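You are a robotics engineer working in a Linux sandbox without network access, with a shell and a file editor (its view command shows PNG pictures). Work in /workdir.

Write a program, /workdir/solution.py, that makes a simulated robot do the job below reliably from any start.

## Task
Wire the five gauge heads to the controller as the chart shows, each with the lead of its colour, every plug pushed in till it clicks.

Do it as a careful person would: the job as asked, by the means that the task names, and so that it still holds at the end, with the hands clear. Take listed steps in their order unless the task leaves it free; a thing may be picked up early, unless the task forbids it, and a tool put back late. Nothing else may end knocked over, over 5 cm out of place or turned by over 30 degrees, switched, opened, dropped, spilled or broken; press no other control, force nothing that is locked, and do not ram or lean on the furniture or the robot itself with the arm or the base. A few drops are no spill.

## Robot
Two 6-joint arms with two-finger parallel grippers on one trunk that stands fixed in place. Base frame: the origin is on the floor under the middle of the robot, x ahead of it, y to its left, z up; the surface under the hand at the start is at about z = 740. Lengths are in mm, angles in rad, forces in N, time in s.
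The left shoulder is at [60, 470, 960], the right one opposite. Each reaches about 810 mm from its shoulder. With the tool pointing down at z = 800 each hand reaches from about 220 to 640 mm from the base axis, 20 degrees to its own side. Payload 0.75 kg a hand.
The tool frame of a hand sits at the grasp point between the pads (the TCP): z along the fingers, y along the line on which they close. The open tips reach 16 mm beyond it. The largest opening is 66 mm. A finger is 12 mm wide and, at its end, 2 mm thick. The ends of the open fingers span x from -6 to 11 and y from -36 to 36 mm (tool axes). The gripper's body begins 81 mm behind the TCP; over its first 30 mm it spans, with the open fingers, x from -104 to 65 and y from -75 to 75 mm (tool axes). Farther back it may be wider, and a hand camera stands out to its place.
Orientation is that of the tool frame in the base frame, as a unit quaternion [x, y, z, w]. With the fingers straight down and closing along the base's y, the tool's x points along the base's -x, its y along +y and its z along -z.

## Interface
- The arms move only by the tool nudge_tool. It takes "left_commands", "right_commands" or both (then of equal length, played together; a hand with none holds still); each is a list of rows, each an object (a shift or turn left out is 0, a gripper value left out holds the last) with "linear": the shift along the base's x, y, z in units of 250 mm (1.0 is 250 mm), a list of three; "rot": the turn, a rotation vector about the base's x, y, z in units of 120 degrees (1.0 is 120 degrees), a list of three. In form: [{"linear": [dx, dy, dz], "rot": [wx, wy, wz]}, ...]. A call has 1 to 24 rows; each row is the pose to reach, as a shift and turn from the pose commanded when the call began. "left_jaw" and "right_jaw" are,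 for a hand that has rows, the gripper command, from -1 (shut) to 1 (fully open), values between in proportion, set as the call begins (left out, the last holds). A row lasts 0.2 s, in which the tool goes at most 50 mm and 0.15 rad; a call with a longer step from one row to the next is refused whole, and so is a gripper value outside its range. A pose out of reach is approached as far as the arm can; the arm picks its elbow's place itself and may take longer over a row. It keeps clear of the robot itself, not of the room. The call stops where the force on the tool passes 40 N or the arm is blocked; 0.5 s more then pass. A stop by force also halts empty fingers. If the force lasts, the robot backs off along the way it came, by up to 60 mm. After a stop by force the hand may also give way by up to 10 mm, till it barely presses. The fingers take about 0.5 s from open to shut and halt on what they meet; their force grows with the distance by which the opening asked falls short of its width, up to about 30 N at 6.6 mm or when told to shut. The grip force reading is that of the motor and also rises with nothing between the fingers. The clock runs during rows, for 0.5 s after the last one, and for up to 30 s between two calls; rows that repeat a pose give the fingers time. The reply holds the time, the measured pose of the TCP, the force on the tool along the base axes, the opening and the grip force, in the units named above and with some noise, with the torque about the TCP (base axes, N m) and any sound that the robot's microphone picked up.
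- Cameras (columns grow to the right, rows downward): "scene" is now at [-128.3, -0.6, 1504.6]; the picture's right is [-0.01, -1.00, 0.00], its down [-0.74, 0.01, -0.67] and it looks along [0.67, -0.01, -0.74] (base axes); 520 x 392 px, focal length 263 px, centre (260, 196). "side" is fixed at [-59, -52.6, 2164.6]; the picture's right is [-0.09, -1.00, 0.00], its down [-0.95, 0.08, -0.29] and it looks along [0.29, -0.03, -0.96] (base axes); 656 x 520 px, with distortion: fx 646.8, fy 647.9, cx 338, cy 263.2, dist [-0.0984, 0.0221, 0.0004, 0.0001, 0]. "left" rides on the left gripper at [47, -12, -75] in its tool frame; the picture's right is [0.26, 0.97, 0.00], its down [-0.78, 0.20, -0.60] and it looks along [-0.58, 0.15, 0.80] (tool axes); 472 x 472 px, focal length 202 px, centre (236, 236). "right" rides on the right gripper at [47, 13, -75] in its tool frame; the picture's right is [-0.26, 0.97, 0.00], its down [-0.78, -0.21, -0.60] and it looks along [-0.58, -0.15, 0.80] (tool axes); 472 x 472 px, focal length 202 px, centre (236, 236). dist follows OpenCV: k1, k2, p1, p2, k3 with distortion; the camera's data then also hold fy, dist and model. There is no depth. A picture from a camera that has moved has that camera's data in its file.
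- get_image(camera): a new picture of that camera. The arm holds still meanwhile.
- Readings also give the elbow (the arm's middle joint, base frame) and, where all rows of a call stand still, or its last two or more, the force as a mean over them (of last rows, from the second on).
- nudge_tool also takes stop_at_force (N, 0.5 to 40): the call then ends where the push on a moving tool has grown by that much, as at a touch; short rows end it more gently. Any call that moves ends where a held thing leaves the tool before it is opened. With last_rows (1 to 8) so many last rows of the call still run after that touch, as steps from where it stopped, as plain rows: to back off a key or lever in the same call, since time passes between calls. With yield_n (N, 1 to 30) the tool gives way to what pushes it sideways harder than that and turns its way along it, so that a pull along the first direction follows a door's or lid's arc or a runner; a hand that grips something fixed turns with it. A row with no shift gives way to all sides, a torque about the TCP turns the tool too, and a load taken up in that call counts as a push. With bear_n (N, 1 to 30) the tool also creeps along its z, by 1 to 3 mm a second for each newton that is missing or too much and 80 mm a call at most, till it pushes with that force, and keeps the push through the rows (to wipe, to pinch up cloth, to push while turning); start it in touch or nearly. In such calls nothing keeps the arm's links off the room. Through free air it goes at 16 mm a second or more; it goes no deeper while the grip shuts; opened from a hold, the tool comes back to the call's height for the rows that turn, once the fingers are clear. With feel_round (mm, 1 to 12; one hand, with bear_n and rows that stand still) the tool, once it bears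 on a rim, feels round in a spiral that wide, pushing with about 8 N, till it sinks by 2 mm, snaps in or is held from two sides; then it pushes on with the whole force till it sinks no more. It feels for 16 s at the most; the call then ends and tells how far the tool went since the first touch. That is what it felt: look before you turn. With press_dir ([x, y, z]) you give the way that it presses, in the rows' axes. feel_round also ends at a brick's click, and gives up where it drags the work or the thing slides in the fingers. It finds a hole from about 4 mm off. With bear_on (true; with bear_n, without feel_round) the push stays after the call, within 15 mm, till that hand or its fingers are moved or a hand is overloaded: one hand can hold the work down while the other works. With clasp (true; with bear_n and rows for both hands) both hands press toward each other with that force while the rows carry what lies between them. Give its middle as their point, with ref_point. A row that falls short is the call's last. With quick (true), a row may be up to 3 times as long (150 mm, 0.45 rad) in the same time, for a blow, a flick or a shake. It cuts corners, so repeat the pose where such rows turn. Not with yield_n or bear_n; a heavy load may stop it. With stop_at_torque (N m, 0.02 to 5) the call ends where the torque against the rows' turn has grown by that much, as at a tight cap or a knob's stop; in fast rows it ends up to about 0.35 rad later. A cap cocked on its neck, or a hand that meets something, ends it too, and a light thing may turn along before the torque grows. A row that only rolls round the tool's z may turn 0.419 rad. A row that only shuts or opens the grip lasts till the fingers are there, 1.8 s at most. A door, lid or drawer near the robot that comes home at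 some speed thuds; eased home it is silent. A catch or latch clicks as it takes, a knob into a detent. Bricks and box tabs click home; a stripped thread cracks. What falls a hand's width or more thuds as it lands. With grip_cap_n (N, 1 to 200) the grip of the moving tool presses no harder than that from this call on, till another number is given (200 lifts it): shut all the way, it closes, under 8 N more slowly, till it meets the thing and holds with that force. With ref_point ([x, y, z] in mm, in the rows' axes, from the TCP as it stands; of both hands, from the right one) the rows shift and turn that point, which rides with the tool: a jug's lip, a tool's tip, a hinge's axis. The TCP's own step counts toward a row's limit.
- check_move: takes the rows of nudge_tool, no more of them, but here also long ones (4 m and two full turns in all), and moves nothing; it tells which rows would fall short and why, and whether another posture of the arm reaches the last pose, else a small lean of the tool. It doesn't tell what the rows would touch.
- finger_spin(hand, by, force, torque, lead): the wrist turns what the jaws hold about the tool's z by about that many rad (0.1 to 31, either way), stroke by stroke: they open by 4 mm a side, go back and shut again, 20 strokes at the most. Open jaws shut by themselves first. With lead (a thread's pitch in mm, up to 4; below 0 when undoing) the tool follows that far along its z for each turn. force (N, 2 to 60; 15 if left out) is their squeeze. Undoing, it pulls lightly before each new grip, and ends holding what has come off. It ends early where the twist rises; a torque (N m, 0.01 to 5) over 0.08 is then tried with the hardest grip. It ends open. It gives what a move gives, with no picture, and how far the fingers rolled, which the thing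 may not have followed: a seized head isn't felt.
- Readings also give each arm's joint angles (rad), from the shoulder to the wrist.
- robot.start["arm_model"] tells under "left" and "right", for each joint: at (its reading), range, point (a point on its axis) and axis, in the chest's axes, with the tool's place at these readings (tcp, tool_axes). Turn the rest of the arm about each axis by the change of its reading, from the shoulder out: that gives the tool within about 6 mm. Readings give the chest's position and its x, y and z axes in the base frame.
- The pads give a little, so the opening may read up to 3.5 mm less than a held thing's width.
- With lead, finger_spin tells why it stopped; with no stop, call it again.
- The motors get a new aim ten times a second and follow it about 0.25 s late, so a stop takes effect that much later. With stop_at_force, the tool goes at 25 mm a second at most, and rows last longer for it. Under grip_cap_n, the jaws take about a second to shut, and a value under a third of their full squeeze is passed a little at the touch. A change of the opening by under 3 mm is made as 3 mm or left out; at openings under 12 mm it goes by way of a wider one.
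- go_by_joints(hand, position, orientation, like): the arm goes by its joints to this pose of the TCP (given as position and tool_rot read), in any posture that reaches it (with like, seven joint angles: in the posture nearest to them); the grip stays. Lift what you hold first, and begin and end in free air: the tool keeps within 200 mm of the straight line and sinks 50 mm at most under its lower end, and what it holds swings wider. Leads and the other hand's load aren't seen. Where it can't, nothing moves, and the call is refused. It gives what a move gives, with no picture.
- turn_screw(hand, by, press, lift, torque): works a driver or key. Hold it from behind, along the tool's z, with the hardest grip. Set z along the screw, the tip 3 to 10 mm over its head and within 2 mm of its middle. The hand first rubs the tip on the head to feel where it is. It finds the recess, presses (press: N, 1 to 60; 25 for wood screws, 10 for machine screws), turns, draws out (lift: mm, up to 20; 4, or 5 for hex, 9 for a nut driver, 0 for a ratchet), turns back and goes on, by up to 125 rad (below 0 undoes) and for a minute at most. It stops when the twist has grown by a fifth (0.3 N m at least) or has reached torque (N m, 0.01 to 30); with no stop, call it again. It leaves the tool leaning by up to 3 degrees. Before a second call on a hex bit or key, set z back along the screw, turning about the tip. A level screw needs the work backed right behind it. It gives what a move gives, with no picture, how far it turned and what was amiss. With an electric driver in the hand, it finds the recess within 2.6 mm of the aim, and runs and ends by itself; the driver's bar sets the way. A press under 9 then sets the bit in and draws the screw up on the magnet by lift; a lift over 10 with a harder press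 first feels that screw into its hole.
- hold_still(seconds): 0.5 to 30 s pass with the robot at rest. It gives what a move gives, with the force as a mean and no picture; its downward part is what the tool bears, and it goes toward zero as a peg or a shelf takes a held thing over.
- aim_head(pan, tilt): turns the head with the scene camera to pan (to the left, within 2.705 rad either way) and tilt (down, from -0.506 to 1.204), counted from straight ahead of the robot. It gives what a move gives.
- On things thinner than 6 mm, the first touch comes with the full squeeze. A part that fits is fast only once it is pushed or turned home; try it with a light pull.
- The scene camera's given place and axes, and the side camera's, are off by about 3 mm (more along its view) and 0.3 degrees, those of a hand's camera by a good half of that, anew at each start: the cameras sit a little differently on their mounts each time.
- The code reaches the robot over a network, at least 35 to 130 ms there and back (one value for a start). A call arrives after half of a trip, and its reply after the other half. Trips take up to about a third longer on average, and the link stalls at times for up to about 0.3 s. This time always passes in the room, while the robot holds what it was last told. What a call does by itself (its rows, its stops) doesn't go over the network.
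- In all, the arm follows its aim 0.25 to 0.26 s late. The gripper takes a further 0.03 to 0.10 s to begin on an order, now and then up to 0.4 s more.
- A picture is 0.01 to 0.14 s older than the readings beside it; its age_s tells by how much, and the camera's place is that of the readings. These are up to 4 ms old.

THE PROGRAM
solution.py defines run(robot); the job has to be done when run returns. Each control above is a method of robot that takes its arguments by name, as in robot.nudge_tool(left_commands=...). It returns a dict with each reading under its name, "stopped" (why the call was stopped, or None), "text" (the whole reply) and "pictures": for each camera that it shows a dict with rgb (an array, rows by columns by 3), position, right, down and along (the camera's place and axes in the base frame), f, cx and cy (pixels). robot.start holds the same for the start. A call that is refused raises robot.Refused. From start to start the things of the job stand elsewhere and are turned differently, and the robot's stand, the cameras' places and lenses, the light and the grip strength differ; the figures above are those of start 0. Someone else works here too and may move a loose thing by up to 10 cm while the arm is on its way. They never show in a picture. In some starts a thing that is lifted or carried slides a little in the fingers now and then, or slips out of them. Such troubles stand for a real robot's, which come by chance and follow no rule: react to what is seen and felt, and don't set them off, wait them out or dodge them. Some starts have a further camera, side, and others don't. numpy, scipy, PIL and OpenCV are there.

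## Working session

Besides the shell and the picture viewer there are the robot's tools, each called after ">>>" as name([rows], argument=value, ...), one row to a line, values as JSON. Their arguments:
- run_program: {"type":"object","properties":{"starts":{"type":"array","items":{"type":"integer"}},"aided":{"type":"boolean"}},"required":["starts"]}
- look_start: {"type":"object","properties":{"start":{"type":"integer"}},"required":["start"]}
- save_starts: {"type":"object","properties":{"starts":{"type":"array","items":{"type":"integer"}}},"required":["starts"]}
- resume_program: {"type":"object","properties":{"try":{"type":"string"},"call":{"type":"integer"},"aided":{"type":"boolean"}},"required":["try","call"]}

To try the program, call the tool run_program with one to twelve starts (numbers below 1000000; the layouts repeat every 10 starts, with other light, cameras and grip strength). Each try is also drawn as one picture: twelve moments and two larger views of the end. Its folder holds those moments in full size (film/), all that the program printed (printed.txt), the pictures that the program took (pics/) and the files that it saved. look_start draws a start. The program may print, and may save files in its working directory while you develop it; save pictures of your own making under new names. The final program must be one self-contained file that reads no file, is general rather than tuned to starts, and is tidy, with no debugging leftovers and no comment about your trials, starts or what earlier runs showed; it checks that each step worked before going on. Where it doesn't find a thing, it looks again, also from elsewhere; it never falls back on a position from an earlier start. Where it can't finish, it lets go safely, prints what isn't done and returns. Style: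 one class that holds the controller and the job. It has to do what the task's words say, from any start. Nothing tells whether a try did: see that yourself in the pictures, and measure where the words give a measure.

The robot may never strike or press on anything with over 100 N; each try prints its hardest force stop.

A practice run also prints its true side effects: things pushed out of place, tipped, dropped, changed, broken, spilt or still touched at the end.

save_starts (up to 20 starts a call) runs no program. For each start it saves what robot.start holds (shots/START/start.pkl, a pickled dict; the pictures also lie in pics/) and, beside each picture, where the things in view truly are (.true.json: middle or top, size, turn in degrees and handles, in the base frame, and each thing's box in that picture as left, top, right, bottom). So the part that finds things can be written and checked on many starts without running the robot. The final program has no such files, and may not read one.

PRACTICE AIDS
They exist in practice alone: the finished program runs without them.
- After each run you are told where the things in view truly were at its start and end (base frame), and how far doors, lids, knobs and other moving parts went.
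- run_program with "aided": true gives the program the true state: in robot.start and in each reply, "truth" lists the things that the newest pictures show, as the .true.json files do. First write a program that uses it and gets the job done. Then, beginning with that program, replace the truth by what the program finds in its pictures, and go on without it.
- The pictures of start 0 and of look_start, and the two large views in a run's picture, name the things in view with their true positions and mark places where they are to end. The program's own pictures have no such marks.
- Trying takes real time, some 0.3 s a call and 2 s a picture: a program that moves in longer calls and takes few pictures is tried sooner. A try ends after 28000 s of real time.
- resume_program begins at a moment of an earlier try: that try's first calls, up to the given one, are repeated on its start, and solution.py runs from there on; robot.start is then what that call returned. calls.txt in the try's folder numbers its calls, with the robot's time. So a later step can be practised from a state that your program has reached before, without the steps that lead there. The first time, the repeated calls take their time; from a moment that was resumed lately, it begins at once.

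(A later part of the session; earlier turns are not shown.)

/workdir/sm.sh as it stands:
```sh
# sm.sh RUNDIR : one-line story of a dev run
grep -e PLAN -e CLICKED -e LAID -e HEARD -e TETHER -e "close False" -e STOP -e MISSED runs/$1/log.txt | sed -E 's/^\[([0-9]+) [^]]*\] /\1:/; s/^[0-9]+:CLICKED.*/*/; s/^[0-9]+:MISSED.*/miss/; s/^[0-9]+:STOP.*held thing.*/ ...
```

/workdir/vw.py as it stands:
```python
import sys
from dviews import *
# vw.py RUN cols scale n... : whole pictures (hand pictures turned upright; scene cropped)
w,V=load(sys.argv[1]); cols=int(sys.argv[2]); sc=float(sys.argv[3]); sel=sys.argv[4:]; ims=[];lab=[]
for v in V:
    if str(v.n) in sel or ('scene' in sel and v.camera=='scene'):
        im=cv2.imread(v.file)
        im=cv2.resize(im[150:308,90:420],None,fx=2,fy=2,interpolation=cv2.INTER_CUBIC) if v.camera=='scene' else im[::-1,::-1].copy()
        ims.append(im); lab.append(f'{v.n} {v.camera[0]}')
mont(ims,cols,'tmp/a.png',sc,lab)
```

>>> run_program(starts=[21188,22198,23180,24190,25193,26181,27187,28189,29186,30182,31184,32185], aided=true)

```text
start 21188: the program ran to its end; ended at 2618 s after 1969 calls; force stops 6, the hardest at 40 N; side effects: none; picture: runs/036_start21188/film.png
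truly, at the start (base frame, mm): red gauge lead middle [415.0, -61.0, 748.0]; red gauge plug middle [470.0, 206.0, 747.0], turned -1.0 degrees; red gauge plug middle [336.0, -326.0, 749.0], turned 166.0 degrees; blue gauge lead middle [264.0, -78.0, 744.0]; blue gauge plug middle [306.0, 194.0, 747.0], turned -6.0 degrees; blue gauge plug middle [254.0, -351.0, 747.0], turned -175.0 degrees; yellow gauge lead middle [424.0, 50.0, 743.0]; yellow gauge plug middle [420.0, 325.0, 747.0], turned 0.0 degrees; yellow gauge plug middle [426.0, -224.0, 747.0], turned 174.0 degrees; green gauge lead middle [356.0, 55.0, 743.0]; green gauge plug middle [354.0, 332.0, 747.0], turned 0.0 degrees; green gauge plug middle [356.0, -222.0, 747.0], turned 179.0 degrees; white gauge lead middle [270.0, -54.0, 743.0]; white gauge plug middle [267.0, 218.0, 747.0], turned -5.0 degrees; white gauge plug middle [291.0, -325.0, 747.0], turned 175.0 degrees; wiring chart middle [744.0, 26.0, 873.0], turned -86.0 degrees
truly, at the end (base frame, mm): red gauge lead middle [408.0, 68.0, 777.0]; red gauge plug middle [502.0, 249.0, 795.0], turned -88.0 degrees; red gauge plug middle [502.0, -18.0, 795.0], turned -90.0 degrees; blue gauge lead middle [406.0, 51.0, 780.0]; blue gauge plug middle [502.0, 180.0, 795.0], turned -90.0 degrees; blue gauge plug middle [502.0, -102.0, 795.0], turned -90.0 degrees; yellow gauge lead middle [369.0, 44.0, 762.0]; yellow gauge plug middle [502.0, 110.0, 795.0], turned -90.0 degrees; yellow gauge plug middle [502.0, 24.0, 795.0], turned -90.0 degrees; green gauge lead middle [417.0, -133.0, 776.0]; green gauge plug middle [502.0, -143.0, 795.0], turned -93.0 degrees; green gauge plug middle [427.0, -338.0, 747.0], turned -154.0 degrees; white gauge lead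 middle [383.0, -141.0, 760.0]; white gauge plug middle [502.0, -60.0, 795.0], turned -90.0 degrees; white gauge plug middle [502.0, -300.0, 795.0], turned -90.0 degrees; box file middle [756.0, 570.0, 920.0], turned -90.0 degrees
Not done: no plug is home in D.

start 22198: the program ran to its end; ended at 981 s after 758 calls; force stops 1, the hardest at 40 N; side effects: none; picture: runs/036_start22198/film.png
truly, at the start (base frame, mm): red gauge lead middle [415.0, -61.0, 748.0]; red gauge plug middle [470.0, 206.0, 747.0], turned -1.0 degrees; red gauge plug middle [336.0, -326.0, 749.0], turned 166.0 degrees; blue gauge lead middle [264.0, -78.0, 744.0]; blue gauge plug middle [306.0, 194.0, 747.0], turned -6.0 degrees; blue gauge plug middle [254.0, -351.0, 747.0], turned -175.0 degrees; yellow gauge lead middle [424.0, 50.0, 743.0]; yellow gauge plug middle [420.0, 325.0, 747.0], turned 0.0 degrees; yellow gauge plug middle [426.0, -224.0, 747.0], turned 174.0 degrees; green gauge lead middle [356.0, 55.0, 743.0]; green gauge plug middle [354.0, 332.0, 747.0], turned 0.0 degrees; green gauge plug middle [356.0, -222.0, 747.0], turned 179.0 degrees; white gauge lead middle [270.0, -54.0, 743.0]; white gauge plug middle [267.0, 218.0, 747.0], turned -5.0 degrees; white gauge plug middle [291.0, -325.0, 747.0], turned 175.0 degrees; wiring chart middle [744.0, 26.0, 873.0], turned -86.0 degrees
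truly, at the end (base frame, mm): red gauge lead middle [384.0, 91.0, 761.0]; red gauge plug middle [503.0, 250.0, 795.0], turned -90.0 degrees; red gauge plug middle [502.0, -18.0, 795.0], turned -89.0 degrees; blue gauge lead middle [373.0, 40.0, 764.0]; blue gauge plug middle [502.0, 180.0, 795.0], turned -89.0 degrees; blue gauge plug middle [502.0, -102.0, 795.0], turned -90.0 degrees; yellow gauge lead middle [429.0, 132.0, 757.0]; yellow gauge plug middle [502.0, 110.0, 795.0], turned -89.0 degrees; yellow gauge plug middle [503.0, 24.0, 795.0], turned -90.0 degrees; green gauge lead middle [360.0, -180.0, 764.0]; green gauge plug middle [502.0, -144.0, 795.0], turned -90.0 degrees; green gauge plug middle [502.0, -230.0, 795.0], turned -90.0 degrees; white gauge lead middle [366.0, -183.0, 768.0]; white gauge plug middle [502.0, -60.0, 795.0], turned -90.0 degrees; white gauge plug middle [502.0, -300.0, 795.0], turned -90.0 degrees; box file middle [756.0, 570.0, 920.0], turned -90.0 degrees
All ten plugs are home.

start 23180: the program ran to its end; ended at 1064 s after 911 calls; force stops 12, the hardest at 40 N; side effects: none; picture: runs/036_start23180/film.png
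truly, at the start (base frame, mm): red gauge lead middle [399.0, -229.0, 743.0]; red gauge plug middle [351.0, 44.0, 747.0], turned 10.0 degrees; red gauge plug middle [448.0, -501.0, 747.0], turned -170.0 degrees; blue gauge lead middle [239.0, -144.0, 743.0]; blue gauge plug middle [224.0, 132.0, 747.0], turned 3.0 degrees; blue gauge plug middle [254.0, -421.0, 747.0], turned -177.0 degrees; yellow gauge lead middle [427.0, -234.0, 746.0]; yellow gauge plug middle [235.0, -250.0, 750.0], turned 134.0 degrees; yellow gauge plug middle [527.0, -442.0, 747.0], turned -173.0 degrees; green gauge lead middle [456.0, -19.0, 743.0]; green gauge plug middle [452.0, 256.0, 747.0], turned 5.0 degrees; green gauge plug middle [456.0, -295.0, 747.0], turned -176.0 degrees; white gauge lead middle [288.0, 23.0, 743.0]; white gauge plug middle [287.0, 299.0, 747.0], turned 0.0 degrees; white gauge plug middle [288.0, -254.0, 747.0], turned -180.0 degrees
truly, at the end (base frame, mm): red gauge lead middle [373.0, 55.0, 762.0]; red gauge plug middle [502.0, 200.0, 795.0], turned -89.0 degrees; red gauge plug middle [503.0, -68.0, 795.0], turned -90.0 degrees; blue gauge lead middle [372.0, -10.0, 769.0]; blue gauge plug middle [502.0, 130.0, 795.0], turned -90.0 degrees; blue gauge plug middle [502.0, -152.0, 795.0], turned -90.0 degrees; yellow gauge lead middle [360.0, 21.0, 764.0]; yellow gauge plug middle [502.0, 60.0, 795.0], turned -90.0 degrees; yellow gauge plug middle [502.0, -26.0, 795.0], turned -90.0 degrees; green gauge lead middle [396.0, -165.0, 769.0]; green gauge plug middle [502.0, -194.0, 795.0], turned -90.0 degrees; green gauge plug middle [502.0, -280.0, 795.0], turned -90.0 degrees; white gauge lead middle [367.0, -233.0, 765.0]; white gauge plug middle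 [502.0, -110.0, 795.0], turned -90.0 degrees; white gauge plug middle [502.0, -350.0, 795.0], turned -90.0 degrees; box file middle [756.0, 520.0, 920.0], turned -90.0 degrees
All ten plugs are home.

start 24190: the program ran to its end; ended at 990 s after 845 calls; force stops 14, the hardest at 40 N; side effects: none; picture: runs/036_start24190/film.png
truly, at the start (base frame, mm): red gauge lead middle [399.0, -229.0, 743.0]; red gauge plug middle [351.0, 44.0, 747.0], turned 10.0 degrees; red gauge plug middle [448.0, -501.0, 747.0], turned -170.0 degrees; blue gauge lead middle [239.0, -144.0, 743.0]; blue gauge plug middle [224.0, 132.0, 747.0], turned 3.0 degrees; blue gauge plug middle [254.0, -421.0, 747.0], turned -177.0 degrees; yellow gauge lead middle [427.0, -234.0, 746.0]; yellow gauge plug middle [235.0, -250.0, 750.0], turned 134.0 degrees; yellow gauge plug middle [527.0, -442.0, 747.0], turned -173.0 degrees; green gauge lead middle [456.0, -19.0, 743.0]; green gauge plug middle [452.0, 256.0, 747.0], turned 5.0 degrees; green gauge plug middle [456.0, -295.0, 747.0], turned -176.0 degrees; white gauge lead middle [288.0, 23.0, 743.0]; white gauge plug middle [287.0, 299.0, 747.0], turned 0.0 degrees; white gauge plug middle [288.0, -254.0, 747.0], turned -180.0 degrees; wiring chart middle [749.0, -55.0, 873.0], turned -86.0 degrees
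truly, at the end (base frame, mm): red gauge lead middle [378.0, 45.0, 764.0]; red gauge plug middle [502.0, 200.0, 795.0], turned -90.0 degrees; red gauge plug middle [502.0, -68.0, 795.0], turned -90.0 degrees; blue gauge lead middle [372.0, -10.0, 770.0]; blue gauge plug middle [502.0, 130.0, 795.0], turned -90.0 degrees; blue gauge plug middle [502.0, -152.0, 795.0], turned -90.0 degrees; yellow gauge lead middle [366.0, -16.0, 764.0]; yellow gauge plug middle [502.0, 60.0, 795.0], turned -90.0 degrees; yellow gauge plug middle [502.0, -26.0, 795.0], turned -90.0 degrees; green gauge lead middle [388.0, -174.0, 768.0]; green gauge plug middle [502.0, -194.0, 795.0], turned -91.0 degrees; green gauge plug middle [502.0, -280.0, 795.0], turned -90.0 degrees; white gauge lead middle [367.0, -233.0, 765.0]; white gauge plug middle [502.0, -110.0, 795.0], turned -90.0 degrees; white gauge plug middle [502.0, -350.0, 795.0], turned -90.0 degrees; box file middle [756.0, 520.0, 920.0], turned -90.0 degrees
All ten plugs are home.

start 25193: the program ran to its end; ended at 863 s after 701 calls; force stops 2, the hardest at 40 N; side effects: none; picture: runs/036_start25193/film.png
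truly, at the start (base frame, mm): red gauge lead middle [464.0, -275.0, 743.0]; red gauge plug middle [492.0, 0.0, 747.0], turned -6.0 degrees; red gauge plug middle [436.0, -550.0, 747.0], turned 174.0 degrees; blue gauge lead middle [261.0, -186.0, 743.0]; blue gauge plug middle [245.0, 90.0, 747.0], turned 3.0 degrees; blue gauge plug middle [276.0, -462.0, 747.0], turned -177.0 degrees; yellow gauge lead middle [436.0, -164.0, 743.0]; yellow gauge plug middle [456.0, 112.0, 747.0], turned -4.0 degrees; yellow gauge plug middle [416.0, -439.0, 747.0], turned 176.0 degrees; green gauge lead middle [359.0, -87.0, 743.0]; green gauge plug middle [326.0, 188.0, 747.0], turned 7.0 degrees; green gauge plug middle [393.0, -361.0, 747.0], turned -173.0 degrees; white gauge lead middle [339.0, -48.0, 744.0]; white gauge plug middle [405.0, 217.0, 747.0], turned -5.0 degrees; white gauge plug middle [290.0, -317.0, 747.0], turned 176.0 degrees
truly, at the end (base frame, mm): red gauge lead middle [378.0, -5.0, 762.0]; red gauge plug middle [502.0, 150.0, 795.0], turned -90.0 degrees; red gauge plug middle [502.0, -118.0, 795.0], turned -90.0 degrees; blue gauge lead middle [372.0, -58.0, 767.0]; blue gauge plug middle [502.0, 80.0, 795.0], turned -90.0 degrees; blue gauge plug middle [502.0, -202.0, 795.0], turned -90.0 degrees; yellow gauge lead middle [377.0, -63.0, 764.0]; yellow gauge plug middle [502.0, 10.0, 795.0], turned -91.0 degrees; yellow gauge plug middle [502.0, -76.0, 795.0], turned -90.0 degrees; green gauge lead middle [374.0, -258.0, 759.0]; green gauge plug middle [502.0, -330.0, 795.0], turned -90.0 degrees; white gauge lead middle [367.0, -282.0, 766.0]; white gauge plug middle [502.0, -160.0, 795.0], turned -91.0 degrees; white gauge plug middle [502.0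, -400.0, 795.0], turned -90.0 degrees; box file middle [756.0, 470.0, 920.0], turned -90.0 degrees
All ten plugs are home.

start 26181: the program ran to its end; ended at 1215 s after 974 calls; force stops 6, the hardest at 40 N; side effects: none; picture: runs/036_start26181/film.png
truly, at the start (base frame, mm): red gauge lead middle [399.0, -153.0, 743.0]; red gauge plug middle [350.0, 118.0, 747.0], turned 13.0 degrees; red gauge plug middle [435.0, -427.0, 747.0], turned -171.0 degrees; blue gauge lead middle [299.0, -175.0, 743.0]; blue gauge plug middle [307.0, 98.0, 747.0], turned -15.0 degrees; blue gauge plug middle [332.0, -449.0, 747.0], turned -172.0 degrees; yellow gauge lead middle [490.0, -142.0, 743.0]; yellow gauge plug middle [445.0, 131.0, 747.0], turned 9.0 degrees; yellow gauge plug middle [535.0, -415.0, 747.0], turned -171.0 degrees; green gauge lead middle [391.0, -7.0, 743.0]; green gauge plug middle [411.0, 262.0, 747.0], turned 10.0 degrees; green gauge plug middle [357.0, -280.0, 747.0], turned 179.0 degrees; white gauge lead middle [264.0, 63.0, 743.0]; white gauge plug middle [216.0, 334.0, 747.0], turned 10.0 degrees; white gauge plug middle [310.0, -207.0, 747.0], turned -177.0 degrees; wiring chart middle [732.0, 18.0, 873.0], turned -89.0 degrees
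truly, at the end (base frame, mm): red gauge lead middle [387.0, 76.0, 766.0]; red gauge plug middle [502.0, 250.0, 795.0], turned -90.0 degrees; red gauge plug middle [502.0, -18.0, 795.0], turned -90.0 degrees; blue gauge lead middle [375.0, 24.0, 766.0]; blue gauge plug middle [502.0, 180.0, 795.0], turned -89.0 degrees; blue gauge plug middle [503.0, -102.0, 795.0], turned -90.0 degrees; yellow gauge lead middle [380.0, 34.0, 770.0]; yellow gauge plug middle [502.0, 110.0, 795.0], turned -90.0 degrees; yellow gauge plug middle [502.0, 24.0, 794.0], turned -89.0 degrees; green gauge lead middle [381.0, -134.0, 765.0]; green gauge plug middle [502.0, -144.0, 795.0], turned -90.0 degrees; green gauge plug middle [502.0, -230.0, 795.0], turned -90.0 degrees; white gauge lead middle [372.0, -159.0, 765.0]; white gauge plug middle [502.0, -60.0, 795.0], turned -90.0 degrees; white gauge plug middle [502.0, -300.0, 795.0], turned -90.0 degrees; box file middle [756.0, 570.0, 920.0], turned -90.0 degrees
All ten plugs are home.

start 27187: the program ran to its end; ended at 806 s after 658 calls; force stops 0; side effects: none; picture: runs/036_start27187/film.png
truly, at the start (base frame, mm): red gauge lead middle [342.0, -139.0, 743.0]; red gauge plug middle [308.0, 135.0, 748.0], turned 14.0 degrees; red gauge plug middle [359.0, -416.0, 747.0], turned -176.0 degrees; blue gauge lead middle [297.0, 31.0, 744.0]; blue gauge plug middle [361.0, 298.0, 747.0], turned -10.0 degrees; blue gauge plug middle [253.0, -240.0, 747.0], turned -178.0 degrees; yellow gauge lead middle [469.0, -127.0, 743.0]; yellow gauge plug middle [392.0, 139.0, 747.0], turned 18.0 degrees; yellow gauge plug middle [530.0, -396.0, 747.0], turned -169.0 degrees; green gauge lead middle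 [425.0, -13.0, 743.0]; green gauge plug middle [441.0, 261.0, 747.0], turned 1.0 degrees; green gauge plug middle [405.0, -289.0, 747.0], turned 176.0 degrees; white gauge lead middle [279.0, -16.0, 743.0]; white gauge plug middle [271.0, 254.0, 747.0], turned -8.0 degrees; white gauge plug middle [320.0, -283.0, 747.0], turned 178.0 degrees
truly, at the end (base frame, mm): red gauge lead middle [376.0, 51.0, 760.0]; red gauge plug middle [502.0, 200.0, 795.0], turned -90.0 degrees; red gauge plug middle [503.0, -68.0, 795.0], turned -90.0 degrees; blue gauge lead middle [373.0, -8.0, 765.0]; blue gauge plug middle [502.0, 130.0, 795.0], turned -90.0 degrees; blue gauge plug middle [503.0, -152.0, 795.0], turned -90.0 degrees; yellow gauge lead middle [361.0, -1.0, 766.0]; yellow gauge plug middle [502.0, 60.0, 795.0], turned -90.0 degrees; yellow gauge plug middle [502.0, -26.0, 795.0], turned -90.0 degrees; green gauge lead middle [396.0, -168.0, 766.0]; green gauge plug middle [502.0, -194.0, 795.0], turned -90.0 degrees; green gauge plug middle [502.0, -280.0, 795.0], turned -90.0 degrees; white gauge lead middle [367.0, -225.0, 765.0]; white gauge plug middle [502.0, -110.0, 795.0], turned -90.0 degrees; white gauge plug middle [502.0, -350.0, 795.0], turned -90.0 degrees; box file middle [756.0, 520.0, 920.0], turned -90.0 degrees
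All ten plugs are home.

start 28189: the program ran to its end; ended at 845 s after 723 calls; force stops 3, the hardest at 40 N; side effects: none; picture: runs/036_start28189/film.png
truly, at the start (base frame, mm): red gauge lead middle [341.0, 161.0, 743.0]; red gauge plug middle [345.0, 437.0, 747.0], turned -3.0 degrees; red gauge plug middle [338.0, -116.0, 747.0], turned 179.0 degrees; blue gauge lead middle [216.0, 44.0, 743.0]; blue gauge plug middle [207.0, 321.0, 747.0], turned 2.0 degrees; blue gauge plug middle [225.0, -232.0, 747.0], turned -178.0 degrees; yellow gauge lead middle [469.0, 103.0, 743.0]; yellow gauge plug middle [451.0, 378.0, 747.0], turned 4.0 degrees; yellow gauge plug middle [487.0, -173.0, 747.0], turned -176.0 degrees; green gauge lead middle [363.0, 74.0, 743.0]; green gauge plug middle [357.0, 350.0, 747.0], turned 1.0 degrees; green gauge plug middle [369.0, -202.0, 747.0], turned -179.0 degrees; white gauge lead middle [259.0, 145.0, 743.0]; white gauge plug middle [230.0, 420.0, 747.0], turned 6.0 degrees; white gauge plug middle [288.0, -130.0, 747.0], turned -174.0 degrees
truly, at the end (base frame, mm): red gauge lead middle [371.0, 214.0, 765.0]; red gauge plug middle [502.0, 350.0, 795.0], turned -90.0 degrees; red gauge plug middle [503.0, 82.0, 795.0], turned -90.0 degrees; blue gauge lead middle [371.0, 141.0, 771.0]; blue gauge plug middle [503.0, 280.0, 795.0], turned -90.0 degrees; blue gauge plug middle [502.0, -2.0, 796.0], turned -90.0 degrees; yellow gauge lead middle [360.0, 173.0, 765.0]; yellow gauge plug middle [502.0, 210.0, 795.0], turned -90.0 degrees; yellow gauge plug middle [502.0, 124.0, 795.0], turned -90.0 degrees; green gauge lead middle [362.0, -106.0, 765.0]; green gauge plug middle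 [502.0, -44.0, 795.0], turned -90.0 degrees; green gauge plug middle [502.0, -130.0, 795.0], turned -90.0 degrees; white gauge lead middle [366.0, -83.0, 768.0]; white gauge plug middle [503.0, 40.0, 795.0], turned -90.0 degrees; white gauge plug middle [502.0, -200.0, 795.0], turned -90.0 degrees; clipboard middle [716.0, -500.0, 749.0], turned -95.0 degrees
All ten plugs are home.

start 29186: the program ran to its end; ended at 885 s after 718 calls; force stops 7, the hardest at 40 N; side effects: none; picture: runs/036_start29186/film.png
truly, at the start (base frame, mm): red gauge lead middle [343.0, 113.0, 743.0]; red gauge plug middle [337.0, 389.0, 747.0], turned 1.0 degrees; red gauge plug middle [350.0, -164.0, 747.0], turned -179.0 degrees; blue gauge lead middle [236.0, -52.0, 743.0]; blue gauge plug middle [222.0, 223.0, 747.0], turned 0.0 degrees; blue gauge plug middle [253.0, -328.0, 747.0], turned -176.0 degrees; yellow gauge lead middle [464.0, -98.0, 743.0]; yellow gauge plug middle [437.0, 177.0, 747.0], turned 6.0 degrees; yellow gauge plug middle [486.0, -374.0, 747.0], turned -175.0 degrees; green gauge lead middle [449.0, -32.0, 743.0]; green gauge plug middle [496.0, 235.0, 747.0], turned 3.0 degrees; green gauge plug middle [407.0, -302.0, 747.0], turned 175.0 degrees; white gauge lead middle [213.0, 5.0, 743.0]; white gauge plug middle [264.0, 272.0, 747.0], turned -8.0 degrees; white gauge plug middle [214.0, -266.0, 747.0], turned -170.0 degrees
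truly, at the end (base frame, mm): red gauge lead middle [376.0, 179.0, 761.0]; red gauge plug middle [502.0, 300.0, 795.0], turned -90.0 degrees; red gauge plug middle [503.0, 32.0, 795.0], turned -90.0 degrees; blue gauge lead middle [372.0, 92.0, 770.0]; blue gauge plug middle [502.0, 230.0, 795.0], turned -90.0 degrees; blue gauge plug middle [502.0, -52.0, 795.0], turned -90.0 degrees; yellow gauge lead middle [360.0, 128.0, 764.0]; yellow gauge plug middle [502.0, 160.0, 795.0], turned -90.0 degrees; yellow gauge plug middle [502.0, 74.0, 795.0], turned -90.0 degrees; green gauge lead middle [369.0, -129.0, 763.0]; green gauge plug middle [502.0, -94.0, 795.0], turned -90.0 degrees; green gauge plug middle [502.0, -180.0, 795.0], turned -90.0 degrees; white gauge lead middle [367.0, -138.0, 766.0]; white gauge plug middle [503.0, -10.0, 795.0], turned -90.0 degrees; white gauge plug middle [502.0, -250.0, 795.0], turned -90.0 degrees; box file middle [756.0, 620.0, 920.0], turned -90.0 degrees
All ten plugs are home.

start 30182: the program ran to its end; ended at 819 s after 659 calls; force stops 2, the hardest at 40 N; side effects: none; picture: runs/036_start30182/film.png
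truly, at the start (base frame, mm): red gauge lead middle [342.0, -136.0, 744.0]; red gauge plug middle [343.0, 139.0, 747.0], turned 1.0 degrees; red gauge plug middle [351.0, -411.0, 747.0], turned -178.0 degrees; blue gauge lead middle [225.0, -98.0, 743.0]; blue gauge plug middle [205.0, 178.0, 747.0], turned 4.0 degrees; blue gauge plug middle [245.0, -374.0, 747.0], turned -176.0 degrees; yellow gauge lead middle [452.0, -117.0, 743.0]; yellow gauge plug middle [429.0, 158.0, 747.0], turned 5.0 degrees; yellow gauge plug middle [475.0, -393.0, 747.0], turned -175.0 degrees; green gauge lead middle [358.0, -18.0, 744.0]; green gauge plug middle [352.0, 257.0, 747.0], turned 4.0 degrees; green gauge plug middle [370.0, -293.0, 747.0], turned -175.0 degrees; white gauge lead middle [290.0, -135.0, 743.0]; white gauge plug middle [289.0, 141.0, 747.0], turned 0.0 degrees; white gauge plug middle [291.0, -412.0, 747.0], turned -180.0 degrees
truly, at the end (base frame, mm): red gauge lead middle [372.0, 107.0, 765.0]; red gauge plug middle [503.0, 250.0, 795.0], turned -90.0 degrees; red gauge plug middle [503.0, -18.0, 795.0], turned -90.0 degrees; blue gauge lead middle [372.0, 39.0, 768.0]; blue gauge plug middle [502.0, 180.0, 795.0], turned -89.0 degrees; blue gauge plug middle [502.0, -102.0, 795.0], turned -90.0 degrees; yellow gauge lead middle [373.0, 111.0, 765.0]; yellow gauge plug middle [502.0, 110.0, 795.0], turned -90.0 degrees; yellow gauge plug middle [502.0, 24.0, 795.0], turned -90.0 degrees; green gauge lead middle [399.0, -115.0, 768.0]; green gauge plug middle [502.0, -144.0, 795.0], turned -90.0 degrees; green gauge plug middle [502.0, -230.0, 795.0], turned -90.0 degrees; white gauge lead middle [367.0, -177.0, 765.0]; white gauge plug middle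 [502.0, -60.0, 795.0], turned -90.0 degrees; white gauge plug middle [502.0, -300.0, 795.0], turned -90.0 degrees; box file middle [756.0, 570.0, 920.0], turned -90.0 degrees
All ten plugs are home.

start 31184: the program ran to its end; ended at 844 s after 743 calls; force stops 3, the hardest at 40 N; side effects: none; picture: runs/036_start31184/film.png
truly, at the start (base frame, mm): red gauge lead middle [338.0, 20.0, 743.0]; red gauge plug middle [345.0, 297.0, 747.0], turned -1.0 degrees; red gauge plug middle [331.0, -256.0, 747.0], turned 179.0 degrees; blue gauge lead middle [233.0, -123.0, 743.0]; blue gauge plug middle [282.0, 145.0, 747.0], turned -11.0 degrees; blue gauge plug middle [231.0, -395.0, 747.0], turned -177.0 degrees; yellow gauge lead middle [393.0, -131.0, 743.0]; yellow gauge plug middle [395.0, 144.0, 747.0], turned 5.0 degrees; yellow gauge plug middle [367.0, -406.0, 747.0], turned 174.0 degrees; green gauge lead middle [442.0, 31.0, 743.0]; green gauge plug middle [408.0, 305.0, 747.0], turned 6.0 degrees; green gauge plug middle [474.0, -244.0, 747.0], turned -173.0 degrees; white gauge lead middle [247.0, 32.0, 743.0]; white gauge plug middle [245.0, 305.0, 747.0], turned -1.0 degrees; white gauge plug middle [265.0, -239.0, 747.0], turned 176.0 degrees
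truly, at the end (base frame, mm): red gauge lead middle [370.0, 115.0, 767.0]; red gauge plug middle [503.0, 250.0, 795.0], turned -90.0 degrees; red gauge plug middle [503.0, -18.0, 795.0], turned -90.0 degrees; blue gauge lead middle [372.0, 41.0, 768.0]; blue gauge plug middle [502.0, 180.0, 795.0], turned -90.0 degrees; blue gauge plug middle [502.0, -102.0, 795.0], turned -90.0 degrees; yellow gauge lead middle [371.0, 107.0, 765.0]; yellow gauge plug middle [502.0, 110.0, 795.0], turned -90.0 degrees; yellow gauge plug middle [502.0, 24.0, 795.0], turned -90.0 degrees; green gauge lead middle [366.0, -219.0, 766.0]; green gauge plug middle [502.0, -144.0, 795.0], turned -90.0 degrees; green gauge plug middle [502.0, -230.0, 795.0], turned -90.0 degrees; white gauge lead middle [367.0, -184.0, 767.0]; white gauge plug middle [502.0, -60.0, 795.0], turned -90.0 degrees; white gauge plug middle [502.0, -300.0, 795.0], turned -90.0 degrees; box file middle [756.0, 570.0, 920.0], turned -90.0 degrees
All ten plugs are home.

start 32185: the program ran to its end; ended at 879 s after 711 calls; force stops 0; side effects: none; picture: runs/036_start32185/film.png
truly, at the start (base frame, mm): red gauge lead middle [365.0, -101.0, 743.0]; red gauge plug middle [357.0, 175.0, 747.0], turned 2.0 degrees; red gauge plug middle [374.0, -378.0, 747.0], turned -179.0 degrees; blue gauge lead middle [268.0, -88.0, 743.0]; blue gauge plug middle [263.0, 187.0, 747.0], turned 3.0 degrees; blue gauge plug middle [290.0, -362.0, 747.0], turned -175.0 degrees; yellow gauge lead middle [478.0, 45.0, 743.0]; yellow gauge plug middle [467.0, 321.0, 747.0], turned 2.0 degrees; yellow gauge plug middle [490.0, -231.0, 747.0], turned -178.0 degrees; green gauge lead middle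 [401.0, 23.0, 743.0]; green gauge plug middle [414.0, 298.0, 747.0], turned -3.0 degrees; green gauge plug middle [396.0, -253.0, 747.0], turned 178.0 degrees; white gauge lead middle [326.0, -4.0, 743.0]; white gauge plug middle [346.0, 270.0, 747.0], turned -12.0 degrees; white gauge plug middle [266.0, -267.0, 747.0], turned 152.0 degrees; wiring chart middle [753.0, 73.0, 873.0], turned -82.0 degrees
truly, at the end (base frame, mm): red gauge lead middle [373.0, 110.0, 764.0]; red gauge plug middle [503.0, 250.0, 795.0], turned -90.0 degrees; red gauge plug middle [502.0, -18.0, 795.0], turned -90.0 degrees; blue gauge lead middle [372.0, 41.0, 769.0]; blue gauge plug middle [502.0, 180.0, 794.0], turned -90.0 degrees; blue gauge plug middle [502.0, -102.0, 796.0], turned -90.0 degrees; yellow gauge lead middle [387.0, 3.0, 773.0]; yellow gauge plug middle [502.0, 110.0, 795.0], turned -90.0 degrees; yellow gauge plug middle [503.0, 24.0, 795.0], turned -90.0 degrees; green gauge lead middle [365.0, -178.0, 765.0]; green gauge plug middle [502.0, -144.0, 795.0], turned -90.0 degrees; white gauge lead middle [367.0, -181.0, 766.0]; white gauge plug middle [502.0, -60.0, 795.0], turned -90.0 degrees; white gauge plug middle [502.0, -300.0, 795.0], turned -90.0 degrees; box file middle [756.0, 570.0, 920.0], turned -90.0 degrees
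All ten plugs are home.
```

```bash
cd /workdir; cp -r src tmp/src_036; for s in 21188 22198; do echo == $s; bash sm.sh 036_start$s; done
```

```text
== 21188
85:wE(293,-321,-95)m >(280,-440) 107:wE(281,-443,-93)d 108:bB(304,195,85)d 108:gD(356,-216,-98)m >(340,-600) 131:gCH5(373,-51,87)d 136:yC(419,324,90)m >(420,520) 159:yCH1(430,-26,-91)d l7 163:rA(471,210,82)d l-14 164:yCH1(430,-26,-91)d l7 * 207:yC(420,492,76)d * 255:rA(464,228,73)d l-14 * 301:rCH2(353,-233,-100)d * 348:gCH5(371,-19,86)d S >(400,0) 375:gCH5(398,0,85)d 388:HEARD pop * 420:gD(364,-573,-85)d * 470:bB(303,195,81)d * 516:bCH4(249,-250,-91)d l-14 * 593:wE(280,-444,-93)d * 672:wCH3(263,94,83)d l7 >(340,80) 696:wCH3(338,72,70)d * 918:rA(444,190,35)m a-3 929:TETHER red ['CH4', 'B'] 933:HEARD pop >(380,220) 1077:rA(378,216,73)d 1090:TETHER red ['CH4', 'B'] * 1265:rCH2(504,-5,22)m a-122 1277:HEARD pop >(440,0) 1291:rCH2(478,-107,-28)m l7 a-22 S 1309:HEARD pop, thud >(421,-107) 1320:rCH2(439,-127,-12)d 1328:rCH2(439,-128,-15)m a-82 1351:rCH2(437,-131,-14)d 1357:rCH2(436,-129,-16)m 1380:rCH2(456,-135,-15)d a-3 1385:rCH2(455,-135,-15)m l7 notseen 1406:rCH2(456,-137,-13)d a-3 1412:rCH2(455,-135,-15)m l7 a-3 notseen 1426:HEARD pop >(360,-180) 1435:rCH2(368,-185,-51)d a-3 1440:rCH2(366,-182,-52)m a10 1453:HEARD pop >(300,-140) 1525:bCH4(458,-118,-0)m 1531:bB(502,205,-25)m l21 a-3 >(420,420) 1557:bCH4(439,-85,-43)d 1562:bCH4(438,-83,-42)d l14 * 1608:bB(423,345,49)d * 1659:gCH5(408,-234,-17)m 1664:gCH5(407,-232,-18)m l28 >(280,-620) 1689:gCH5(467,-238,46)d l-7 1694:gCH5(465,-236,42)d * 1736:gD(302,-486,-86)d 1741:gD(303,-486,-87)m >(420,-600) 1758:gD(407,-555,-74)d 1763:gD(406,-552,-76)m >(340,-580) 1780:gD(338,-537,-86)d 1785:gD(340,-536,-83)m >(280,-540) 1802:gD(275,-512,-97)d 1807:gD(276,-510,-98)m >(380,-520) 1827:gD(372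,-528,-74)d 1832:gD(371,-526,-74)m >(420,-600) 1850:rCH2(395,-216,-84)d a-3 1864:rCH2(413,-224,-81)d a-3 S S S miss S * 
== 22198
82:wE(293,-321,-95)m >(280,-440) 106:wE(278,-444,-92)d 107:bB(304,195,85)d 107:gD(356,-214,-96)m >(340,-600) 130:gCH5(372,-49,88)d 135:yC(418,322,90)m >(420,520) 161:yCH1(429,-25,-91)d l7 165:rA(470,209,82)d l-14 166:yCH1(429,-25,-91)d l7 * 211:yC(418,511,93)d * 259:rA(410,209,53)d 264:rA(410,208,54)d l14 >(400,280) 289:rA(400,281,84)d * 336:rCH2(355,-233,-100)d S * 418:gCH5(354,-7,96)d 431:TETHER green ['A', 'CH2'] >(400,-60) 445:gCH5(400,-61,84)d * 492:gD(341,-604,-91)d * 544:bB(303,195,84)d * 589:bCH4(246,-250,-91)d l-14 * 639:wE(277,-445,-92)d * 682:wCH3(261,114,92)d l7 * 
```

```bash
cd /workdir && python vw.py 036_start21188 4 0.62 scene
```

```text
(no output)
```

View /workdir/tmp/a.png

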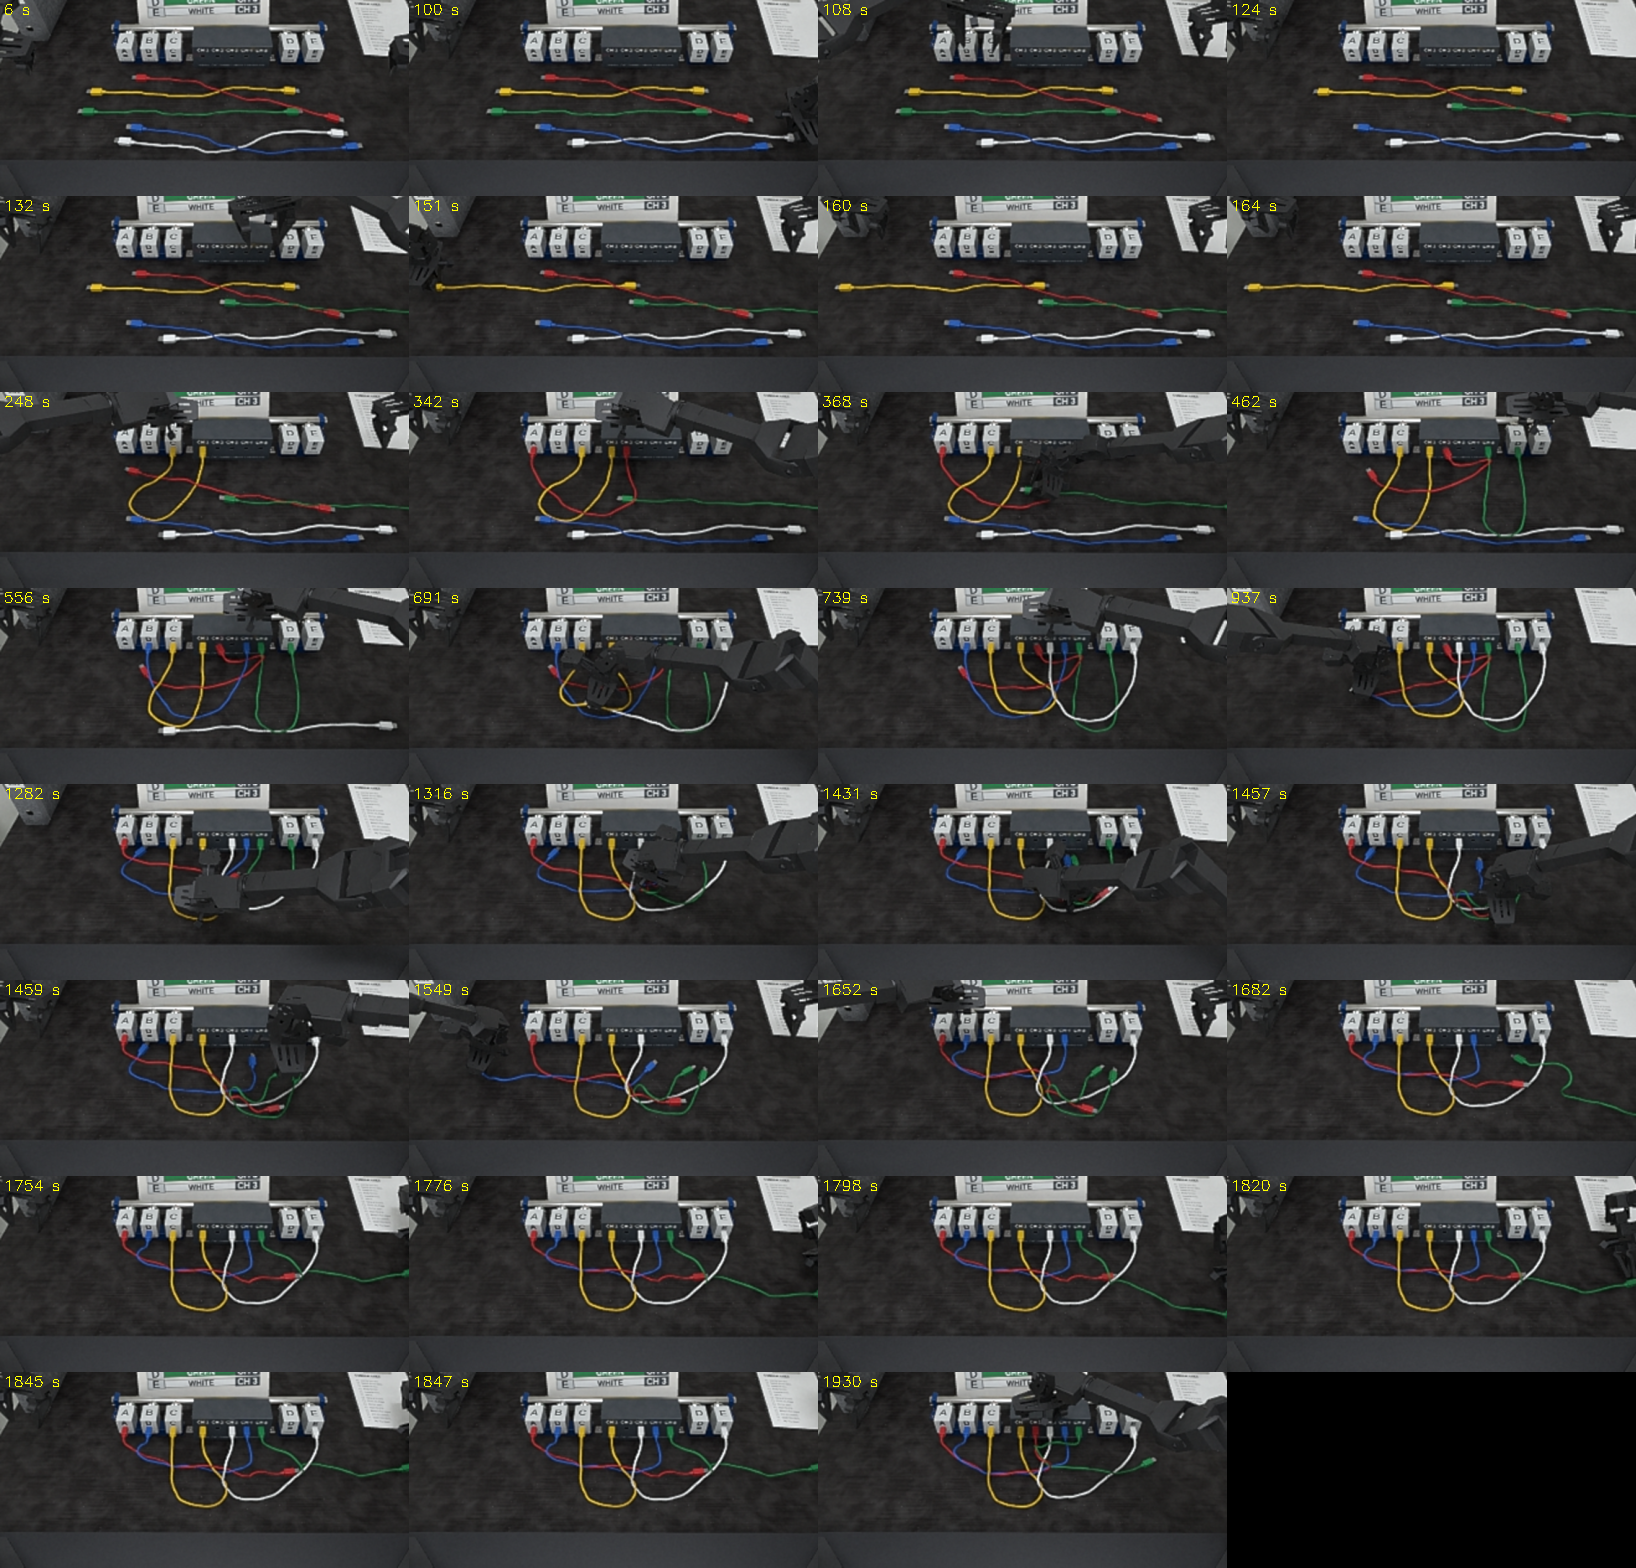

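```bash
cd /workdir && for s in 23180 24190 26181 30182 25193 31184 32185 29186 27187 28189; do echo == $s; bash sm.sh 036_start$s; done; cat t47.py
```

```text
== 23180
81:bB(226,129,94)d l21 81:wE(292,-253,-89)m >(300,-460) 107:wE(299,-461,-89)d 108:rA(354,41,100)m >(340,220) 134:rA(337,220,93)d 138:gD(461,-290,-85)m l7 >(280,-620) 161:gCH5(433,-99,78)d 168:yC(216,-223,-143)m >(400,120) 193:yC(400,125,86)m >(280,340) 215:yCH1(474,-171,-74)d l21 216:yCH1(474,-171,-74)d l21 * 262:yC(276,353,109)d * 313:gCH5(430,-99,81)d * 360:gD(278,-629,-102)d * 407:rA(337,220,94)d * 454:rCH2(416,-271,-78)d * 504:wE(296,-462,-79)d * 548:wCH3(243,77,98)d l14 554:wCH3(244,83,101)m l14 >(340,40) 577:wCH3(339,41,88)d 583:wCH3(340,39,87)d * 632:bB(226,129,93)d l21 S S S miss S S S miss S S S miss S S S miss >(280,140) 790:bB(286,149,67)d * 838:bCH4(260,-301,-92)d l-7 * 
== 24190
86:bB(226,128,95)d l21 86:wE(293,-252,-89)m >(300,-460) 110:wE(301,-460,-89)d 111:rA(353,42,100)m >(340,220) 134:rA(337,220,93)d 138:gD(462,-292,-85)m l7 >(280,-620) 161:gCH5(432,-99,78)d 168:yC(217,-221,-141)m >(320,80) 193:yC(317,86,85)d 194:yC(317,86,85)d * 242:yCH1(519,-388,-63)m l21 >(400,-340) 264:yCH1(402,-353,-68)d * 310:gCH5(433,-99,79)d * 352:gD(276,-628,-109)d * 400:rA(337,220,93)d * 449:rCH2(417,-265,-76)d * 502:wE(299,-456,-76)d * 546:wCH3(281,79,85)d * 593:bB(226,130,93)d l21 S S S miss S S S miss S S S miss S S S miss S S * 769:bCH4(260,-284,-90)d l-7 * 
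== 26181
87:wE(307,-206,-88)m >(360,-440) 111:wE(360,-442,-80)d 112:bB(309,98,84)d 112:rA(350,116,103)d 112:gD(353,-277,-90)m a-9 >(380,-620) 134:gCH5(410,-73,91)d 135:yC(445,126,99)m l-7 >(280,480) 158:yCH1(452,-35,-72)d l7 159:yCH1(452,-35,-72)d l7 S S * 205:yC(278,473,95)d * 253:gCH5(410,-73,91)d * 294:gD(383,-618,-89)d * 343:rA(350,116,103)m a10 >(360,260) 367:rA(360,262,91)d * 411:rCH2(403,-216,-77)d * 464:bB(287,97,95)d S 483:bCH4(326,-448,-73)m >(280,-460) 508:bB(290,82,92)d a-3 S S S miss * 591:bCH4(282,-270,-97)d * 766:wE(352,-438,-64)d * 849:wCH3(265,100,102)d >(380,100) 875:wCH3(387,19,41)d miss * 
== 30182
81:bB(208,180,93)d l21 81:wCH3(291,143,90)d 81:rA(343,143,91)d 81:gD(369,-288,-85)m >(400,-620) 109:gCH5(307,-82,102)d 113:yC(433,159,95)m >(360,500) 139:yCH1(450,-36,-82)d l14 140:yCH1(450,-36,-82)d l14 S * 184:yC(362,479,86)d * 233:gCH5(307,-82,103)d * 281:gD(404,-622,-89)d * 329:rA(300,-109,96)m >(340,140) 355:rA(339,140,87)d * 402:rCH2(315,-224,-93)d S * 452:wCH3(285,143,89)d * 495:wE(290,-427,-79)d * 541:bB(208,179,93)d l21 * 585:bCH4(244,-250,-98)d l-14 * 
== 25193
81:bB(247,89,93)d l14 81:wCH3(407,212,85)m >(280,180) 104:wE(288,-350,-99)d 105:gD(394,-360,-83)m >(340,-440) 130:gD(340,-439,-89)d 131:yC(457,108,86)d l-14 134:rA(493,-2,84)m l-21 >(400,200) 158:rA(400,199,91)d 159:yC(457,107,86)d l-14 S S * 204:yCH1(416,-437,-97)d * 251:rA(401,190,92)d * 296:rCH2(436,-315,-73)d * 343:gD(340,-440,-90)d * 387:gCH5(335,116,103)d >(280,20) 408:gCH5(267,47,111)d a-3 414:gCH5(268,48,111)d l-7 a-3 * 460:wE(286,-355,-86)d * 510:wCH3(280,56,92)d * 561:bB(247,87,95)d l14 * 607:bCH4(273,-350,-90)d * miss 
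== 31184
81:wE(269,-233,-93)m >(280,-440) 106:wE(279,-443,-91)d 107:bB(285,148,80)d 107:rA(345,298,88)d 107:yC(396,147,95)m >(380,500) 134:yCH1(405,-46,-90)d 135:gD(478,-237,-83)m l7 >(420,-620) 160:gCH5(443,-71,90)d l-14 161:gCH5(443,-71,90)d l-14 miss miss * 250:gD(420,-594,-75)d * 298:yCH1(405,-46,-90)d miss * 359:yC(380,498,89)d * 407:rA(331,287,67)d * 451:rCH2(297,-196,-101)d a-3 * 501:bB(280,149,81)d * 547:bCH4(235,-242,-94)d l-21 * 596:wE(279,-443,-91)d * 640:wCH3(251,113,95)d l7 S S miss S * 
== 32185
93:bB(267,187,93)d 93:wE(274,-264,-118)m >(300,-500) 118:wCH3(340,49,88)d 119:rA(361,175,92)d 123:gD(403,-250,-91)m >(420,-620) 148:gCH5(430,-68,92)d 152:yC(470,321,93)m >(280,520) 177:yCH1(463,9,-70)d l7 178:yCH1(463,9,-70)d l7 * 220:yC(284,474,94)d * 273:gCH5(430,-69,92)d * 314:gD(419,-618,-91)d * 363:rA(361,175,92)d * 409:rCH2(284,-214,-97)d * 462:wE(296,-489,-83)d * 509:wCH3(310,45,87)d SLIP 528:wCH3(305,62,82)d a-3 534:wCH3(307,60,78)d l-14 a-3 * 582:bB(256,188,87)d l14 * 635:bCH4(258,-256,-97)d l-7 * 
== 29186
82:bB(217,222,89)d l21 82:wE(209,-263,-81)m l-21 >(280,-440) 104:wE(281,-440,-88)d 105:rCH2(346,-162,-89)d a-3 105:yC(433,176,96)m l-7 >(340,540) 127:yCH1(454,9,-75)d l14 132:gD(403,-294,-93)m >(280,-560) 158:gCH5(424,-36,73)d 159:gCH5(424,-36,73)d * 202:gD(280,-548,-102)d * 256:yC(368,310,93)m >(420,560) 280:yCH1(410,2,-99)d * 327:yC(420,542,79)d * 374:rCH2(332,-6,-137)d S S * 422:rA(319,509,102)d S S S miss * 498:wE(280,-440,-88)d * 544:wCH3(249,132,96)d l7 S S * 596:bB(218,222,89)d l21 * 643:bCH4(247,-206,-97)d l-7 * 
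== 27187
91:bB(353,299,80)d 91:wE(318,-276,-91)d 91:rA(303,136,103)d 91:gD(404,-280,-93)m >(280,-620) 115:gCH5(421,-96,75)d 124:yC(387,131,93)d 125:yC(387,131,93)d * 171:yCH1(527,-384,-69)m l21 a10 187:yCH1(526,-383,-65)m a-182 >(440,-280) 208:yCH1(436,-283,-48)d * 255:gCH5(424,-93,75)d * 298:gD(275,-635,-96)d * 345:rA(304,136,103)d * 397:rCH2(347,-275,-84)d * 449:wE(391,-258,-59)d * 493:wCH3(267,114,100)d * 541:bB(353,299,80)d * 585:bCH4(273,-249,-114)d * 
== 28189
79:bB(203,321,91)d l21 79:wE(283,-130,-83)d 79:rCH2(334,-114,-91)d 79:gD(368,-199,-89)m >(380,-518) 101:gCH5(376,29,94)d 106:yC(447,380,94)m l-7 >(280,581) 134:yCH1(445,62,-73)d l7 135:yCH1(445,62,-73)d l7 * 183:yC(277,574,97)d S miss >(360,541) 242:yC(360,541,89)d * 294:gCH5(376,30,93)d * 337:gD(380,-504,-82)d * 387:rCH2(336,-113,-90)d * 429:rA(347,487,85)d * 481:wE(286,-127,-84)d a-3 * 524:wCH3(239,235,98)d l14 miss * 598:bB(204,319,94)d l21 * 643:bCH4(224,-144,-101)d l-21 S S * 
import glob,re,sys,numpy as np
S={'A':310,'B':240,'C':170,'CH1':84,'CH2':42,'CH3':0,'CH4':-42,'CH5':-84,'D':-170,'E':-240}
COL={'A':'r','CH2':'r','B':'b','CH4':'b','C':'y','CH1':'y','D':'g','CH5':'g','E':'w','CH3':'w'}
RY=[-110,-60,-60,-160,-60,-60,-10,-110,-60,40]
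tot=0
for d in sorted(sum((glob.glob(f'runs/{p}_start*') for p in sys.argv[1:]),[])):
    ry=RY[int(d[-1])]; seated=set(); L=open(d+'/log.txt').read().split('\n'); order=''
    idx=[i for i,l in enumerate(L) if ' PLAN ' in l and 'None' not in l]
    for a,b in zip(idx,idx[1:]+[len(L)]):
        m=re.search(r'^\[(\d+).*PLAN (\w)\w+ (\w+) \((-?\d+),(-?\d+),(-?\d+)',L[a]); n,c,name,x,y=m[1],m[2],m[3],int(m[4]),int(m[5])
        seg='\n'.join(L[a:b]); picked='grip' in seg; tot+=picked
        near=[(abs(y-ry-S[s]),s) for s in seated if COL[s]!=c]
        ev=[k for k in('thud','pop','TETHER','held thing') if k in seg]
        lane=near and x>516-190 and min(near)[0]<35
        if picked and (lane or ev): print(d[5:],n,c,name,(x,y),'lane' if lane else '    ',min(near) if near else '',ev,'CLICKED' in seg)
        if 'CLICKED' in seg: seated.add(name); order+=c
    print('   ',d[5:],order)
print(tot)
```

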